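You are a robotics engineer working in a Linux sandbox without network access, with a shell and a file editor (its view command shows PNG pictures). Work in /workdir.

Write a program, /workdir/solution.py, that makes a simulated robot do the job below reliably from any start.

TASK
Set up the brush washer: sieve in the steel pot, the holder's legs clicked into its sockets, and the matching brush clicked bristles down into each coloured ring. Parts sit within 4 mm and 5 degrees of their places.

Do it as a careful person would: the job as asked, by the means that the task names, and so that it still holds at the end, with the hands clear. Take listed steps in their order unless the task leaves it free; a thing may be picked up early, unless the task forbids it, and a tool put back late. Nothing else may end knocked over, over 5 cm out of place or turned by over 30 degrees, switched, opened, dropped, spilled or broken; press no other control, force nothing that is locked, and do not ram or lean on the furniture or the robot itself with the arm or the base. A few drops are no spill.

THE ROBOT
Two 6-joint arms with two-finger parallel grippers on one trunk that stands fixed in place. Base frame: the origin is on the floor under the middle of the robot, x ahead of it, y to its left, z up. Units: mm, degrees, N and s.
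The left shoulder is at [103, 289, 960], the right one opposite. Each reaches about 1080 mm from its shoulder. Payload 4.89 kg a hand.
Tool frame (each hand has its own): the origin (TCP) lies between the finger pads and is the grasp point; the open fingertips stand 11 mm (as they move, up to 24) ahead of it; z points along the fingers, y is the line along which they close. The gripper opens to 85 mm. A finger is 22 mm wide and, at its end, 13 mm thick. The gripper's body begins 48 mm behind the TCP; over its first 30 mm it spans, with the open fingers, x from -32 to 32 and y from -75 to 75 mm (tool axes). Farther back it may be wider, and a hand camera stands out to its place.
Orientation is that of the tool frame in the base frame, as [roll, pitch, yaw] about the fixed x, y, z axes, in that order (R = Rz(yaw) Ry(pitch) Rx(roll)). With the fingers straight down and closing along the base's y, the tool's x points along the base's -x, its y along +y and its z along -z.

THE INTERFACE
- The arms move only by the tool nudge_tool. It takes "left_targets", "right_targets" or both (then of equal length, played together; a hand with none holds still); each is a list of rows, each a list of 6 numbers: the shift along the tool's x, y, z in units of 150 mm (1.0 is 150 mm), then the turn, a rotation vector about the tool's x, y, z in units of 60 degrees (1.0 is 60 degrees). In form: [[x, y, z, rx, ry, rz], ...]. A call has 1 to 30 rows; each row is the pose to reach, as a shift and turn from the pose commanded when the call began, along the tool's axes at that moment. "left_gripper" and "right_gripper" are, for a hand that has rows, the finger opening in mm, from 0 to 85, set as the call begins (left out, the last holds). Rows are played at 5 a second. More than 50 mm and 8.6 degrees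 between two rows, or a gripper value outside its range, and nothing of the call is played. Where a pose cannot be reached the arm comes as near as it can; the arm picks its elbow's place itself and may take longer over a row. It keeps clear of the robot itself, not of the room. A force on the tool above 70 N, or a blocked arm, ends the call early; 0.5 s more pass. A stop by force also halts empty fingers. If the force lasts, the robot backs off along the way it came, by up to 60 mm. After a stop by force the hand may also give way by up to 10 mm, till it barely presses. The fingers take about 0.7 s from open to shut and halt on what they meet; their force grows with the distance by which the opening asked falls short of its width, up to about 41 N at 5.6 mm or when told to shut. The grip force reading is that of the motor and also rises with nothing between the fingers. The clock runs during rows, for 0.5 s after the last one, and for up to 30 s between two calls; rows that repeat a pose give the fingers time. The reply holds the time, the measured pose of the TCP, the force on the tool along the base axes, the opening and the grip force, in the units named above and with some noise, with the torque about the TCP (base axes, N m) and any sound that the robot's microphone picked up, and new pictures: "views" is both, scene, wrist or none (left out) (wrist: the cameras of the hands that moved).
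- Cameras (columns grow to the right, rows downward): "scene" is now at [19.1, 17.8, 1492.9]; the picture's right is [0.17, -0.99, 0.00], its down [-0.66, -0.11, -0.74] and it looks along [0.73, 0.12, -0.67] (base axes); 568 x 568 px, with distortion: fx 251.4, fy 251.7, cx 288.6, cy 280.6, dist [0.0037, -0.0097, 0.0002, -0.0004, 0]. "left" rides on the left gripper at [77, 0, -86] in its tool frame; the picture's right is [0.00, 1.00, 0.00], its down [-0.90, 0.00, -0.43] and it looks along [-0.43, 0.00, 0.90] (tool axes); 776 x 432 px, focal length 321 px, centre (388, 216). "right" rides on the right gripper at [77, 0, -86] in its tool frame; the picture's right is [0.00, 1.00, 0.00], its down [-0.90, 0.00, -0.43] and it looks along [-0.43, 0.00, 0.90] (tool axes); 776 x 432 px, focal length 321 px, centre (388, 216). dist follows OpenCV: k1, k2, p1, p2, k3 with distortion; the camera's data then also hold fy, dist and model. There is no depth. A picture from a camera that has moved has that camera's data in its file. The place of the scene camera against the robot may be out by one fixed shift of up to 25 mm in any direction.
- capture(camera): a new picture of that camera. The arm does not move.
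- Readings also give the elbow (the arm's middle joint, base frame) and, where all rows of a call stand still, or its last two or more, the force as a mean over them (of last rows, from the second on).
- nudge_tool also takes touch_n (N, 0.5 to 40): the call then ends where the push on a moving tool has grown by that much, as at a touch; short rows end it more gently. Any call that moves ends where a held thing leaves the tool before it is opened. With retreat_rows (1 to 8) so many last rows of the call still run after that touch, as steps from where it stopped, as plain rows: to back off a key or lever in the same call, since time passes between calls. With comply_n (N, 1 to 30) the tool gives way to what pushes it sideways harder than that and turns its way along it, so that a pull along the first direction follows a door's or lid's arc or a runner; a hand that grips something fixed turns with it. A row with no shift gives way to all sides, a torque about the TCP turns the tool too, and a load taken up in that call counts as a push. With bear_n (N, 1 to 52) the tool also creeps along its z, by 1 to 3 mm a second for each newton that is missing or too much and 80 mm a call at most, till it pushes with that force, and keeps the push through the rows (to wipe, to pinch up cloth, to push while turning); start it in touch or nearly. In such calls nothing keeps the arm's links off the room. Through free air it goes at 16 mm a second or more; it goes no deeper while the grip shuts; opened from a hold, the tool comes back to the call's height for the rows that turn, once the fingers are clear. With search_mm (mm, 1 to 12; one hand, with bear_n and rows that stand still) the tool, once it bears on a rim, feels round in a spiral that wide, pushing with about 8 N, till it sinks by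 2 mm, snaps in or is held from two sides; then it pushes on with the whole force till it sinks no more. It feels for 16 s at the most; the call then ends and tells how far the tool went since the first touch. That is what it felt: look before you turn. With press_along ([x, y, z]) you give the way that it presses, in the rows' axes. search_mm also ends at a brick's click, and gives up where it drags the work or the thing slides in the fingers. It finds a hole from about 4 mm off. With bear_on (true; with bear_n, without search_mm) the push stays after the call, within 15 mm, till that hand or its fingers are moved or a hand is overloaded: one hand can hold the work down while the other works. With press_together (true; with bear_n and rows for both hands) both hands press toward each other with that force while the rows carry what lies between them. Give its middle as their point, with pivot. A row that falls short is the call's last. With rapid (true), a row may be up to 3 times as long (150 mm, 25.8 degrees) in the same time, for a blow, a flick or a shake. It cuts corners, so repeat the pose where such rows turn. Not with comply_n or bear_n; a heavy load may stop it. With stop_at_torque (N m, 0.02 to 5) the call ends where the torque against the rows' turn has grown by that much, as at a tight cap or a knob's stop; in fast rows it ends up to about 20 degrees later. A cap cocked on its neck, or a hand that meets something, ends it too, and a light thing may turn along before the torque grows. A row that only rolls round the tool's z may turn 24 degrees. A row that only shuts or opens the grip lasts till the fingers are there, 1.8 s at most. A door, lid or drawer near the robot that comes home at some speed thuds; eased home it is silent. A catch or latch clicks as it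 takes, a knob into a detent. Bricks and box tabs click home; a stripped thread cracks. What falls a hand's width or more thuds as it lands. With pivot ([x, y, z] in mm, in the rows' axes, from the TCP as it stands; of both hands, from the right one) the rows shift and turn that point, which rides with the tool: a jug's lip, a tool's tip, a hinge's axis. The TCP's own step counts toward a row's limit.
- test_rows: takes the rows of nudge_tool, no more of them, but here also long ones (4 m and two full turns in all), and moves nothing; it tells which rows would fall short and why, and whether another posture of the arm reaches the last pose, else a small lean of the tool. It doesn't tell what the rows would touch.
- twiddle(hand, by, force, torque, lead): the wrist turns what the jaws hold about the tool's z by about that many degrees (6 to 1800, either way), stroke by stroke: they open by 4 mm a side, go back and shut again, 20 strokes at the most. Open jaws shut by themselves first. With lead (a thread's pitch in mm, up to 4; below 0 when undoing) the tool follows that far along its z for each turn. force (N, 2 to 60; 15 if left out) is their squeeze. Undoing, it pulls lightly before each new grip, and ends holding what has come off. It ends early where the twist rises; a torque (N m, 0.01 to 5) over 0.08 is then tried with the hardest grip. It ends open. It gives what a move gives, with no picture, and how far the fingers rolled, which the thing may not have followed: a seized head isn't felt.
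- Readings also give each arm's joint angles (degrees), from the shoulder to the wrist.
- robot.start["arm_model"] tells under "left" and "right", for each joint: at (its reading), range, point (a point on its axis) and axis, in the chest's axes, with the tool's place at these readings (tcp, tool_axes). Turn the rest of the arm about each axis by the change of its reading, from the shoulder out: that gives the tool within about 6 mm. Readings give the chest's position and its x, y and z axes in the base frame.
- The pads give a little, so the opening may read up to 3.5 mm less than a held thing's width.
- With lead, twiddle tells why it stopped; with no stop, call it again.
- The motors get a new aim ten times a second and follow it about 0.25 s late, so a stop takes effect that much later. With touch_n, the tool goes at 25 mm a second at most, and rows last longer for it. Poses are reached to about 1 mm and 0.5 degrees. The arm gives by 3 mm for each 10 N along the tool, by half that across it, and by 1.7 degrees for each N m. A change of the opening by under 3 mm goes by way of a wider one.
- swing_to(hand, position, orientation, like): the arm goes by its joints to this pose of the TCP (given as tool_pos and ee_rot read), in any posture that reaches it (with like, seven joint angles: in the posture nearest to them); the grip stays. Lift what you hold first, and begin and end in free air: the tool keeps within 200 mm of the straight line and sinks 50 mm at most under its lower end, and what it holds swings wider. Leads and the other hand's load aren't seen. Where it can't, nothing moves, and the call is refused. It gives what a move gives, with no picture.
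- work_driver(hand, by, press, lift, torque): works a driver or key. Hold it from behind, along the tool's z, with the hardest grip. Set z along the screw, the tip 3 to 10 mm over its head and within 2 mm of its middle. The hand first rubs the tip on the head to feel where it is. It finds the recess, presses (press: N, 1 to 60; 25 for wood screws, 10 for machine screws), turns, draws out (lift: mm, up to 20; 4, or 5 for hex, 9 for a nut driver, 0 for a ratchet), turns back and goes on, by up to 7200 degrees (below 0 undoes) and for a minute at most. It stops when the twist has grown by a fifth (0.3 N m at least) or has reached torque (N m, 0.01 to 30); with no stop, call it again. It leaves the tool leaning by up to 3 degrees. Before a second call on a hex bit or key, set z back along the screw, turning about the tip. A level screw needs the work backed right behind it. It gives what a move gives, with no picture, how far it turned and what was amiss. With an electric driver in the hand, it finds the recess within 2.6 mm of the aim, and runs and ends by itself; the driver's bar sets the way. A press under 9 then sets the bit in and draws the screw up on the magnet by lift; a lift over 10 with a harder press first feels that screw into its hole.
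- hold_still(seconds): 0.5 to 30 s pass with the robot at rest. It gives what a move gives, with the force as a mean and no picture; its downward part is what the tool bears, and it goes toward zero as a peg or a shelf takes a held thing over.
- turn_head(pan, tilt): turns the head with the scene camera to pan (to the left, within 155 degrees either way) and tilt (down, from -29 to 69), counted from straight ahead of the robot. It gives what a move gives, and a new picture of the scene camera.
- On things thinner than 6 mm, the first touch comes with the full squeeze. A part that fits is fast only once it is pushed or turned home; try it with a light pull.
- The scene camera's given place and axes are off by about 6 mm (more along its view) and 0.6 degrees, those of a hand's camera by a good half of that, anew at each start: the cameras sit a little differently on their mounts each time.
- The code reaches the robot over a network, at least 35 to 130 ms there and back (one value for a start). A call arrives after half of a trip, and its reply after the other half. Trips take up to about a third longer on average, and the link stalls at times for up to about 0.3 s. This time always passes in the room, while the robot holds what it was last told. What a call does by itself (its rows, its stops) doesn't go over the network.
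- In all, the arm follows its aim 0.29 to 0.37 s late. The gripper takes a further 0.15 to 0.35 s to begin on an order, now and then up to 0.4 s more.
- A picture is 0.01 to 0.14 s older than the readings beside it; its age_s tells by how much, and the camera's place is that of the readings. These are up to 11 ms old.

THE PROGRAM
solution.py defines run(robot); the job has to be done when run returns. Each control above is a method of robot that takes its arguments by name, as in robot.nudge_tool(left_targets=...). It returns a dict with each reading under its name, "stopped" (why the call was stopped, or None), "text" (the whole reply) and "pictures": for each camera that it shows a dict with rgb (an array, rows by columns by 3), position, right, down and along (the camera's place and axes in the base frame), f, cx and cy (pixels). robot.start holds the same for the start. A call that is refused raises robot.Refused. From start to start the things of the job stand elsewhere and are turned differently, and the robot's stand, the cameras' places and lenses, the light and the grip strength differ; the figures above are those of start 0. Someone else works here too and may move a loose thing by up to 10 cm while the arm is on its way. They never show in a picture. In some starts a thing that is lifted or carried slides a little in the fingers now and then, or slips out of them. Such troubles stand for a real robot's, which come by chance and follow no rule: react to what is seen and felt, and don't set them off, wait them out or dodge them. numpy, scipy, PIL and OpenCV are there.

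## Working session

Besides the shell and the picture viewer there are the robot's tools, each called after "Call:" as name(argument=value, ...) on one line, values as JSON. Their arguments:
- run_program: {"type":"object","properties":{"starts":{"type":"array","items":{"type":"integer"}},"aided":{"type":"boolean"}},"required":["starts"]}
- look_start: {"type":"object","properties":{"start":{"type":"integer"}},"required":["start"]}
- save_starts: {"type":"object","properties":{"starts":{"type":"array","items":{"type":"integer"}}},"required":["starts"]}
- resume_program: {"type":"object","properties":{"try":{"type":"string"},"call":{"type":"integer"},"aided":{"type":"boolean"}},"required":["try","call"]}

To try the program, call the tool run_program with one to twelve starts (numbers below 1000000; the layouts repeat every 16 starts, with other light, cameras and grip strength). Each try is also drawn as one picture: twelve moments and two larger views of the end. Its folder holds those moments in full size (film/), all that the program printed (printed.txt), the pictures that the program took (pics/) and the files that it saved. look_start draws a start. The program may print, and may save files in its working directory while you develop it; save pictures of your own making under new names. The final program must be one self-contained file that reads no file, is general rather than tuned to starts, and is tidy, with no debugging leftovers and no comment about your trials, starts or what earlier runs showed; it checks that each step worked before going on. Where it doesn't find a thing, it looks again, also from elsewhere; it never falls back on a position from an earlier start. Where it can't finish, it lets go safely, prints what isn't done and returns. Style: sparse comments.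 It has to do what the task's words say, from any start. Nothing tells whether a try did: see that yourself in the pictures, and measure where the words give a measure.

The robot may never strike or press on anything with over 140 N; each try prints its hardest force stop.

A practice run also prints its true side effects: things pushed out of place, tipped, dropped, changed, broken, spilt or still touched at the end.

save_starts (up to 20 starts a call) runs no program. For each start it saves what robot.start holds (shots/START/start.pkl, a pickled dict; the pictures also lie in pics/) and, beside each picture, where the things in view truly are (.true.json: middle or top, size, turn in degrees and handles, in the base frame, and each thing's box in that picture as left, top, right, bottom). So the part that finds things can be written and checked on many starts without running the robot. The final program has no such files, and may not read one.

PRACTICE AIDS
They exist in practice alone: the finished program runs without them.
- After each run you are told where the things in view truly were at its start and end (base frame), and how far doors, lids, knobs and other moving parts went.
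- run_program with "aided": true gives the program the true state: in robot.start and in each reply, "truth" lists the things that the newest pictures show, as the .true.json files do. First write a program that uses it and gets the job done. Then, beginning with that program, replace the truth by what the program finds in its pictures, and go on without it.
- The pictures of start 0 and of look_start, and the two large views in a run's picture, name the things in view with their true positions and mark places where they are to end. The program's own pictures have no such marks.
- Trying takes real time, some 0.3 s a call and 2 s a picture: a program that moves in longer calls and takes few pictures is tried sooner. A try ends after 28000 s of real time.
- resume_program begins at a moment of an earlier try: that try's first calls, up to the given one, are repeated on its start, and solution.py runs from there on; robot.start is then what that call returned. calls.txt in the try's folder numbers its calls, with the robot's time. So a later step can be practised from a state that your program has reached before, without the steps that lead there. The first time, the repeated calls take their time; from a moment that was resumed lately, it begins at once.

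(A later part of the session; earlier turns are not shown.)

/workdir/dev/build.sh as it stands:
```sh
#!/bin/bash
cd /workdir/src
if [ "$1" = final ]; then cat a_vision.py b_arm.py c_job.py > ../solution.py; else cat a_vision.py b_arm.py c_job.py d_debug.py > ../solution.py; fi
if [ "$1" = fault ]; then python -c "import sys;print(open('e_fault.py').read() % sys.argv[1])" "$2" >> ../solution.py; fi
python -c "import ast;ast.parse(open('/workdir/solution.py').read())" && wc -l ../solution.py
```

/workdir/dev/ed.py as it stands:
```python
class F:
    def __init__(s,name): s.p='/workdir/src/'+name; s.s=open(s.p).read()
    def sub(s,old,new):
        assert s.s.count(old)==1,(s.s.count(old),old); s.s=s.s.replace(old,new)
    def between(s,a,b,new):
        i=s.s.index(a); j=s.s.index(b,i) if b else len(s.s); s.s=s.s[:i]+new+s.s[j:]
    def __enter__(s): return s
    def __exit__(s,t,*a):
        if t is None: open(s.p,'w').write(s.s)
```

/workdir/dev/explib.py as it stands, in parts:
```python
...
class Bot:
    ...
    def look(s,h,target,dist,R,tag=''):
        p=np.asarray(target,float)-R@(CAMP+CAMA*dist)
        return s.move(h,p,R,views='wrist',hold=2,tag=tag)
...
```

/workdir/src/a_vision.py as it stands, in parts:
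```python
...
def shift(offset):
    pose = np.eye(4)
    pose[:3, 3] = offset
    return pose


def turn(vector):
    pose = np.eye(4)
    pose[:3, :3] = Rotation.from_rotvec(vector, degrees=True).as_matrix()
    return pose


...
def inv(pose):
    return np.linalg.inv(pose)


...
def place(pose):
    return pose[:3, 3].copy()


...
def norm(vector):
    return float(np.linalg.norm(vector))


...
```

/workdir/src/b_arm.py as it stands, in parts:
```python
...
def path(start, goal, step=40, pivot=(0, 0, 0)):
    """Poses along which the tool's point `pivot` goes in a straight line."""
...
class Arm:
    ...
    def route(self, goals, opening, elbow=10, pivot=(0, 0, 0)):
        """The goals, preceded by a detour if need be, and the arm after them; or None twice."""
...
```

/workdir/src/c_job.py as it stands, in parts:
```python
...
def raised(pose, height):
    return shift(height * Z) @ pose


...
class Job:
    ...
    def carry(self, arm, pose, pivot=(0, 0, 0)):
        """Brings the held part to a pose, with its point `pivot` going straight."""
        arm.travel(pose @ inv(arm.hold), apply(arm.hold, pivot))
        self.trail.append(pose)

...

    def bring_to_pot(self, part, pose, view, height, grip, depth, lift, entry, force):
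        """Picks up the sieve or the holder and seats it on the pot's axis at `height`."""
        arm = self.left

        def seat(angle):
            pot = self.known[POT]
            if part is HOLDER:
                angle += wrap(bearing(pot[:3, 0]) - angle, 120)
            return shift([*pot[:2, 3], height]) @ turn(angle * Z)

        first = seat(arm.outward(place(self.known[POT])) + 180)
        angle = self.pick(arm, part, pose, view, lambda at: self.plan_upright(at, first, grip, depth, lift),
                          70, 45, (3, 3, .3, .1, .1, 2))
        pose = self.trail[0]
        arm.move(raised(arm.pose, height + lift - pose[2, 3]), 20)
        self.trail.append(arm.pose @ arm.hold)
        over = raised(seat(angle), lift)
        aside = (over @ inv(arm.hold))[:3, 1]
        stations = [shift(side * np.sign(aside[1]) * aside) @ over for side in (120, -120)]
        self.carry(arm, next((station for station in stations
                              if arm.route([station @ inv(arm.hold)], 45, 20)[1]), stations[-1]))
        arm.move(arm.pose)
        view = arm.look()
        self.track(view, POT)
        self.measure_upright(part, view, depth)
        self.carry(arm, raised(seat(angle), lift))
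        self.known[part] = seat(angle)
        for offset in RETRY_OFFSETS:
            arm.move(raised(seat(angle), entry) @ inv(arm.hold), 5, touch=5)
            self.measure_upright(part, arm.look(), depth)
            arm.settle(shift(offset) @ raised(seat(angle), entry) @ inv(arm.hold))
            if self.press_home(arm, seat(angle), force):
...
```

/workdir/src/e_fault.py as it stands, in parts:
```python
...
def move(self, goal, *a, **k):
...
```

Call:
run_program(starts=[63,64,65,66,67,68,69,70,71,72,73,74])

```text
start 63: the program ran to its end; ended at 591 s after 256 calls; force stops 0; side effects: none; picture: runs/019_start63/film.png
truly, at the start (base frame, mm): steel pot middle [753.0, 187.0, 840.0], turned 14.0 degrees; round sieve middle [806.0, 326.0, 845.0], turned 92.0 degrees; brush holder middle [769.0, 490.0, 844.0], turned 167.0 degrees; red bristle brush middle [740.0, -83.0, 818.0], turned -167.0 degrees; yellow bristle brush middle [798.0, -70.0, 818.0], turned -167.0 degrees; green bristle brush middle [681.0, -96.0, 818.0], turned -167.0 degrees; brush rest middle [736.0, -70.0, 809.0], turned -77.0 degrees
truly, at the end (base frame, mm): steel pot middle [754.0, 187.0, 840.0], turned 14.0 degrees; round sieve middle [756.0, 180.0, 849.0], turned 80.0 degrees; brush holder middle [749.0, 174.0, 900.0], turned 134.0 degrees; red bristle brush middle [730.0, 188.0, 946.0], turned 32.0 degrees; yellow bristle brush middle [762.0, 154.0, 946.0], turned 34.0 degrees; green bristle brush middle [775.0, 199.0, 946.0], turned 35.0 degrees; brush rest middle [737.0, -70.0, 809.0], turned -77.0 degrees
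truly, parts that move: orange clamp lever turns from 2 (shut) to 48 (open) degrees: 1.5 at the start, 1.5 to 1.5 on the way, 1.5 at the end
The brush washer is set up.
calls 257 cpu 277

start 64: the program ran to its end; ended at 570 s after 249 calls; force stops 0; side effects: none; picture: runs/019_start64/film.png
truly, at the start (base frame, mm): steel pot middle [903.0, 192.0, 840.0], turned 0.0 degrees; round sieve middle [900.0, 369.0, 845.0], turned 80.0 degrees; brush holder middle [805.0, 571.0, 844.0], turned 164.0 degrees; red bristle brush middle [838.0, -41.0, 818.0], turned 176.0 degrees; yellow bristle brush middle [897.0, -45.0, 818.0], turned 176.0 degrees; green bristle brush middle [778.0, -37.0, 818.0], turned 176.0 degrees; brush rest middle [838.0, -27.0, 809.0], turned -94.0 degrees
truly, at the end (base frame, mm): steel pot middle [904.0, 192.0, 840.0], turned 0.0 degrees; round sieve middle [903.0, 185.0, 849.0], turned 68.0 degrees; brush holder middle [911.0, 180.0, 900.0], turned -121.0 degrees; red bristle brush middle [903.0, 158.0, 946.0], turned 33.0 degrees; yellow bristle brush middle [927.0, 198.0, 946.0], turned 31.0 degrees; green bristle brush middle [880.0, 198.0, 946.0], turned 30.0 degrees
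truly, parts that move: orange clamp lever turns from 2 (shut) to 48 (open) degrees: 1.5 at the start, 1.5 to 1.5 on the way, 1.5 at the end
The brush washer is set up.
calls 250 cpu 261

start 65: the program ran to its end; ended at 572 s after 243 calls; force stops 0; side effects: none; picture: runs/019_start65/film.png
truly, at the start (base frame, mm): steel pot middle [850.0, 116.0, 840.0], turned 124.0 degrees; round sieve middle [826.0, 287.0, 845.0], turned 157.0 degrees; brush holder middle [902.0, 444.0, 844.0], turned -16.0 degrees; red bristle brush middle [867.0, -109.0, 818.0], turned 174.0 degrees; yellow bristle brush middle [927.0, -115.0, 818.0], turned 174.0 degrees; green bristle brush middle [808.0, -103.0, 818.0], turned 174.0 degrees; brush rest middle [868.0, -96.0, 809.0], turned -96.0 degrees
truly, at the end (base frame, mm): steel pot middle [850.0, 116.0, 840.0], turned 124.0 degrees; round sieve middle [856.0, 121.0, 849.0], turned 146.0 degrees; brush holder middle [855.0, 129.0, 900.0], turned 4.0 degrees; red bristle brush middle [878.0, 135.0, 946.0], turned 29.0 degrees; yellow bristle brush middle [832.0, 132.0, 946.0], turned 21.0 degrees; green bristle brush middle [858.0, 93.0, 946.0], turned 22.0 degrees
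truly, parts that move: orange clamp lever turns from 2 (shut) to 48 (open) degrees: 1.5 at the start, 1.5 to 1.5 on the way, 1.5 at the end
The brush washer is set up.
calls 244 cpu 257

start 66: the program ran to its end; ended at 574 s after 246 calls; force stops 0; side effects: none; picture: runs/019_start66/film.png
truly, at the start (base frame, mm): steel pot middle [812.0, 107.0, 840.0], turned -85.0 degrees; round sieve middle [818.0, 265.0, 845.0], turned -46.0 degrees; brush holder middle [826.0, 451.0, 844.0], turned 31.0 degrees; red bristle brush middle [839.0, -91.0, 818.0], turned 175.0 degrees; yellow bristle brush middle [899.0, -96.0, 818.0], turned 175.0 degrees; green bristle brush middle [779.0, -86.0, 818.0], turned 175.0 degrees; brush rest middle [840.0, -78.0, 809.0], turned -95.0 degrees
truly, at the end (base frame, mm): steel pot middle [812.0, 107.0, 840.0], turned -85.0 degrees; round sieve middle [806.0, 107.0, 849.0], turned -54.0 degrees; brush holder middle [815.0, 107.0, 900.0], turned -85.0 degrees; red bristle brush middle [821.0, 84.0, 946.0], turned 27.0 degrees; yellow bristle brush middle [817.0, 131.0, 946.0], turned 30.0 degrees; green bristle brush middle [779.0, 105.0, 946.0], turned 32.0 degrees
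truly, parts that move: orange clamp lever turns from 2 (shut) to 48 (open) degrees: 1.5 at the start, 1.5 to 1.5 on the way, 1.5 at the end
The brush washer is set up.
calls 247 cpu 257

start 67: the program ran to its end; ended at 556 s after 247 calls; force stops 0; side effects: none; picture: runs/019_start67/film.png
truly, at the start (base frame, mm): steel pot middle [755.0, 112.0, 840.0], turned -154.0 degrees; round sieve middle [731.0, 297.0, 845.0], turned -111.0 degrees; brush holder middle [751.0, 445.0, 844.0], turned -95.0 degrees; red bristle brush middle [729.0, -128.0, 818.0], turned 171.0 degrees; yellow bristle brush middle [788.0, -137.0, 818.0], turned 171.0 degrees; green bristle brush middle [670.0, -119.0, 818.0], turned 171.0 degrees; brush rest middle [731.0, -115.0, 809.0], turned -99.0 degrees
truly, at the end (base frame, mm): steel pot middle [755.0, 112.0, 840.0], turned -154.0 degrees; round sieve middle [752.0, 118.0, 849.0], turned -124.0 degrees; brush holder middle [756.0, 110.0, 900.0], turned -154.0 degrees; red bristle brush middle [737.0, 96.0, 946.0], turned 29.0 degrees; yellow bristle brush middle [779.0, 117.0, 946.0], turned 33.0 degrees; green bristle brush middle [740.0, 143.0, 946.0], turned 29.0 degrees; brush rest middle [731.0, -115.0, 809.0], turned -99.0 degrees
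truly, parts that move: orange clamp lever turns from 2 (shut) to 48 (open) degrees: 1.5 at the start, 1.5 to 1.5 on the way, 1.5 at the end
The brush washer is set up.
calls 248 cpu 243

start 68: the program ran to its end; ended at 538 s after 251 calls; force stops 0; side effects: none; picture: runs/019_start68/film.png
truly, at the start (base frame, mm): steel pot middle [789.0, 102.0, 840.0], turned 84.0 degrees; round sieve middle [832.0, 304.0, 845.0], turned -30.0 degrees; brush holder middle [841.0, 463.0, 844.0], turned -54.0 degrees; red bristle brush middle [775.0, -135.0, 818.0], turned -171.0 degrees; yellow bristle brush middle [835.0, -125.0, 818.0], turned -171.0 degrees; green bristle brush middle [716.0, -144.0, 818.0], turned -171.0 degrees; brush rest middle [773.0, -121.0, 809.0], turned -81.0 degrees
truly, at the end (base frame, mm): steel pot middle [789.0, 103.0, 840.0], turned 84.0 degrees; round sieve middle [796.0, 102.0, 849.0], turned -45.0 degrees; brush holder middle [802.0, 109.0, 900.0], turned -36.0 degrees; red bristle brush middle [823.0, 99.0, 946.0], turned 26.0 degrees; yellow bristle brush middle [785.0, 126.0, 946.0], turned 29.0 degrees; green bristle brush middle [781.0, 80.0, 946.0], turned 25.0 degrees; brush rest middle [773.0, -122.0, 809.0], turned -81.0 degrees
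truly, parts that move: orange clamp lever turns from 2 (shut) to 48 (open) degrees: 1.5 at the start, 1.5 to 1.5 on the way, 1.5 at the end
The brush washer is set up.
calls 252 cpu 242

start 69: the program ran to its end; ended at 577 s after 249 calls; force stops 0; side effects: none; picture: runs/019_start69/film.png
truly, at the start (base frame, mm): steel pot middle [754.0, 105.0, 840.0], turned -180.0 degrees; round sieve middle [765.0, 255.0, 845.0], turned -16.0 degrees; brush holder middle [818.0, 426.0, 844.0], turned 132.0 degrees; red bristle brush middle [836.0, -117.0, 818.0], turned -170.0 degrees; yellow bristle brush middle [895.0, -106.0, 818.0], turned -170.0 degrees; green bristle brush middle [777.0, -127.0, 818.0], turned -170.0 degrees; brush rest middle [833.0, -103.0, 809.0], turned -80.0 degrees
truly, at the end (base frame, mm): steel pot middle [754.0, 104.0, 840.0], turned -180.0 degrees; round sieve middle [754.0, 111.0, 849.0], turned -27.0 degrees; brush holder middle [746.0, 116.0, 900.0], turned 60.0 degrees; red bristle brush middle [754.0, 138.0, 946.0], turned 32.0 degrees; yellow bristle brush middle [731.0, 98.0, 946.0], turned 31.0 degrees; green bristle brush middle [777.0, 98.0, 946.0], turned 30.0 degrees; brush rest middle [834.0, -103.0, 809.0], turned -79.0 degrees
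truly, parts that move: orange clamp lever turns from 2 (shut) to 48 (open) degrees: 1.5 at the start, 1.5 to 1.5 on the way, 1.5 at the end
The brush washer is set up.
calls 250 cpu 264

start 70: the program ran to its end; ended at 1793 s after 230 calls; force stops 0; side effects: washer holder on the floor; picture: runs/019_start70/film.png
truly, at the start (base frame, mm): steel pot middle [886.0, 212.0, 840.0], turned -90.0 degrees; round sieve middle [847.0, 387.0, 845.0], turned -21.0 degrees; brush holder middle [830.0, 529.0, 844.0], turned -1.0 degrees; red bristle brush middle [853.0, -20.0, 818.0], turned 177.0 degrees; yellow bristle brush middle [913.0, -23.0, 818.0], turned 177.0 degrees; green bristle brush middle [794.0, -17.0, 818.0], turned 177.0 degrees
truly, at the end (base frame, mm): steel pot middle [886.0, 212.0, 840.0], turned -90.0 degrees; round sieve middle [879.0, 213.0, 849.0], turned -44.0 degrees; brush holder middle [715.0, 1016.0, 38.0], turned -151.0 degrees; red bristle brush middle [853.0, -20.0, 818.0], turned 177.0 degrees; yellow bristle brush middle [913.0, -23.0, 818.0], turned 177.0 degrees; green bristle brush middle [794.0, -17.0, 818.0], turned 177.0 degrees
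truly, parts that move: orange clamp lever turns from 2 (shut) to 48 (open) degrees: 1.5 at the start, 1.5 to 1.5 on the way, 1.5 at the end
Trouble: the part slipped out of the fingers
Trouble: the part slipped out of the fingers
Trouble: the holder is not to be seen
Trouble: the holder is not to be seen
Trouble: the holder is not to be seen
Trouble: the holder is not to be seen
Trouble: the holder is not to be seen
Trouble: the holder is not to be seen
Trouble: the holder is not to be seen
Trouble: the holder is not to be seen
Trouble: the holder is not to be seen
Trouble: the holder is not to be seen
Trouble: the holder is not to be seen
Not done: the holder is not clicked in; the yellow brush is not clicked into its ring; the green brush is not clicked into its ring; the red brush is not clicked into its ring
calls 231 cpu 1640

start 71: the program ran to its end; ended at 688 s after 309 calls; force stops 0; side effects: none; picture: runs/019_start71/film.png
truly, at the start (base frame, mm): steel pot middle [836.0, 176.0, 840.0], turned -105.0 degrees; round sieve middle [830.0, 399.0, 845.0], turned -56.0 degrees; brush holder middle [842.0, 540.0, 844.0], turned 92.0 degrees; red bristle brush middle [857.0, -60.0, 818.0], turned -164.0 degrees; yellow bristle brush middle [915.0, -44.0, 818.0], turned -164.0 degrees; green bristle brush middle [799.0, -76.0, 818.0], turned -164.0 degrees
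truly, at the end (base frame, mm): steel pot middle [836.0, 176.0, 840.0], turned -105.0 degrees; round sieve middle [830.0, 178.0, 849.0], turned -72.0 degrees; brush holder middle [827.0, 187.0, 900.0], turned 15.0 degrees; red bristle brush middle [848.0, 197.0, 946.0], turned 27.0 degrees; yellow bristle brush middle [803.0, 185.0, 946.0], turned 23.0 degrees; green bristle brush middle [836.0, 152.0, 946.0], turned 30.0 degrees
truly, parts that move: orange clamp lever turns from 2 (shut) to 48 (open) degrees: 1.5 at the start, 1.5 to 1.5 on the way, 1.5 at the end
Trouble: the part slipped out of the fingers
Trouble: the part slipped out of the fingers
Trouble: the part slipped out of the fingers
The brush washer is set up.
calls 310 cpu 306

start 72: the program ran to its end; ended at 570 s after 238 calls; force stops 0; side effects: none; picture: runs/019_start72/film.png
truly, at the start (base frame, mm): steel pot middle [844.0, 123.0, 840.0], turned -83.0 degrees; round sieve middle [900.0, 281.0, 845.0], turned -4.0 degrees; brush holder middle [851.0, 474.0, 844.0], turned -119.0 degrees; red bristle brush middle [846.0, -118.0, 818.0], turned -176.0 degrees; yellow bristle brush middle [905.0, -114.0, 818.0], turned -176.0 degrees; green bristle brush middle [786.0, -123.0, 818.0], turned -176.0 degrees; brush rest middle [844.0, -105.0, 809.0], turned -86.0 degrees
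truly, at the end (base frame, mm): steel pot middle [844.0, 123.0, 840.0], turned -83.0 degrees; round sieve middle [837.0, 121.0, 849.0], turned -16.0 degrees; brush holder middle [833.0, 113.0, 900.0], turned 157.0 degrees; red bristle brush middle [810.0, 119.0, 946.0], turned 28.0 degrees; yellow bristle brush middle [853.0, 100.0, 946.0], turned 29.0 degrees; green bristle brush middle [848.0, 147.0, 946.0], turned 28.0 degrees; brush rest middle [845.0, -105.0, 809.0], turned -85.0 degrees
truly, parts that move: orange clamp lever turns from 2 (shut) to 48 (open) degrees: 1.5 at the start, 1.5 to 1.5 on the way, 1.5 at the end
The brush washer is set up.
calls 239 cpu 280

start 73: the program ran to its end; ended at 528 s after 240 calls; force stops 0; side effects: none; picture: runs/019_start73/film.png
truly, at the start (base frame, mm): steel pot middle [811.0, 224.0, 840.0], turned 53.0 degrees; round sieve middle [821.0, 404.0, 845.0], turned 24.0 degrees; brush holder middle [819.0, 561.0, 844.0], turned -39.0 degrees; red bristle brush middle [797.0, -20.0, 818.0], turned 172.0 degrees; yellow bristle brush middle [856.0, -28.0, 818.0], turned 172.0 degrees; green bristle brush middle [737.0, -11.0, 818.0], turned 172.0 degrees
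truly, at the end (base frame, mm): steel pot middle [812.0, 224.0, 840.0], turned 53.0 degrees; round sieve middle [818.0, 220.0, 849.0], turned 10.0 degrees; brush holder middle [826.0, 223.0, 900.0], turned -67.0 degrees; red bristle brush middle [839.0, 204.0, 946.0], turned 36.0 degrees; yellow bristle brush middle [821.0, 247.0, 946.0], turned 35.0 degrees; green bristle brush middle [792.0, 210.0, 946.0], turned 32.0 degrees
truly, parts that move: orange clamp lever turns from 2 (shut) to 48 (open) degrees: 1.5 at the start, 1.5 to 1.5 on the way, 1.5 at the end
The brush washer is set up.
calls 241 cpu 244

start 74: the program ran to its end; ended at 567 s after 244 calls; force stops 0; side effects: none; picture: runs/019_start74/film.png
truly, at the start (base frame, mm): steel pot middle [816.0, 209.0, 840.0], turned 113.0 degrees; round sieve middle [800.0, 390.0, 845.0], turned 2.0 degrees; brush holder middle [825.0, 596.0, 844.0], turned -28.0 degrees; red bristle brush middle [857.0, -47.0, 818.0], turned 144.0 degrees; yellow bristle brush middle [906.0, -82.0, 818.0], turned 144.0 degrees; green bristle brush middle [809.0, -12.0, 818.0], turned 144.0 degrees
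truly, at the end (base frame, mm): steel pot middle [817.0, 209.0, 840.0], turned 113.0 degrees; round sieve middle [823.0, 213.0, 849.0], turned -12.0 degrees; brush holder middle [824.0, 221.0, 900.0], turned -7.0 degrees; red bristle brush middle [848.0, 222.0, 946.0], turned 35.0 degrees; yellow bristle brush middle [802.0, 229.0, 946.0], turned 34.0 degrees; green bristle brush middle [820.0, 185.0, 946.0], turned 31.0 degrees
truly, parts that move: orange clamp lever turns from 2 (shut) to 48 (open) degrees: 1.5 at the start, 1.5 to 1.5 on the way, 1.5 at the end
The brush washer is set up.
calls 245 cpu 246
```

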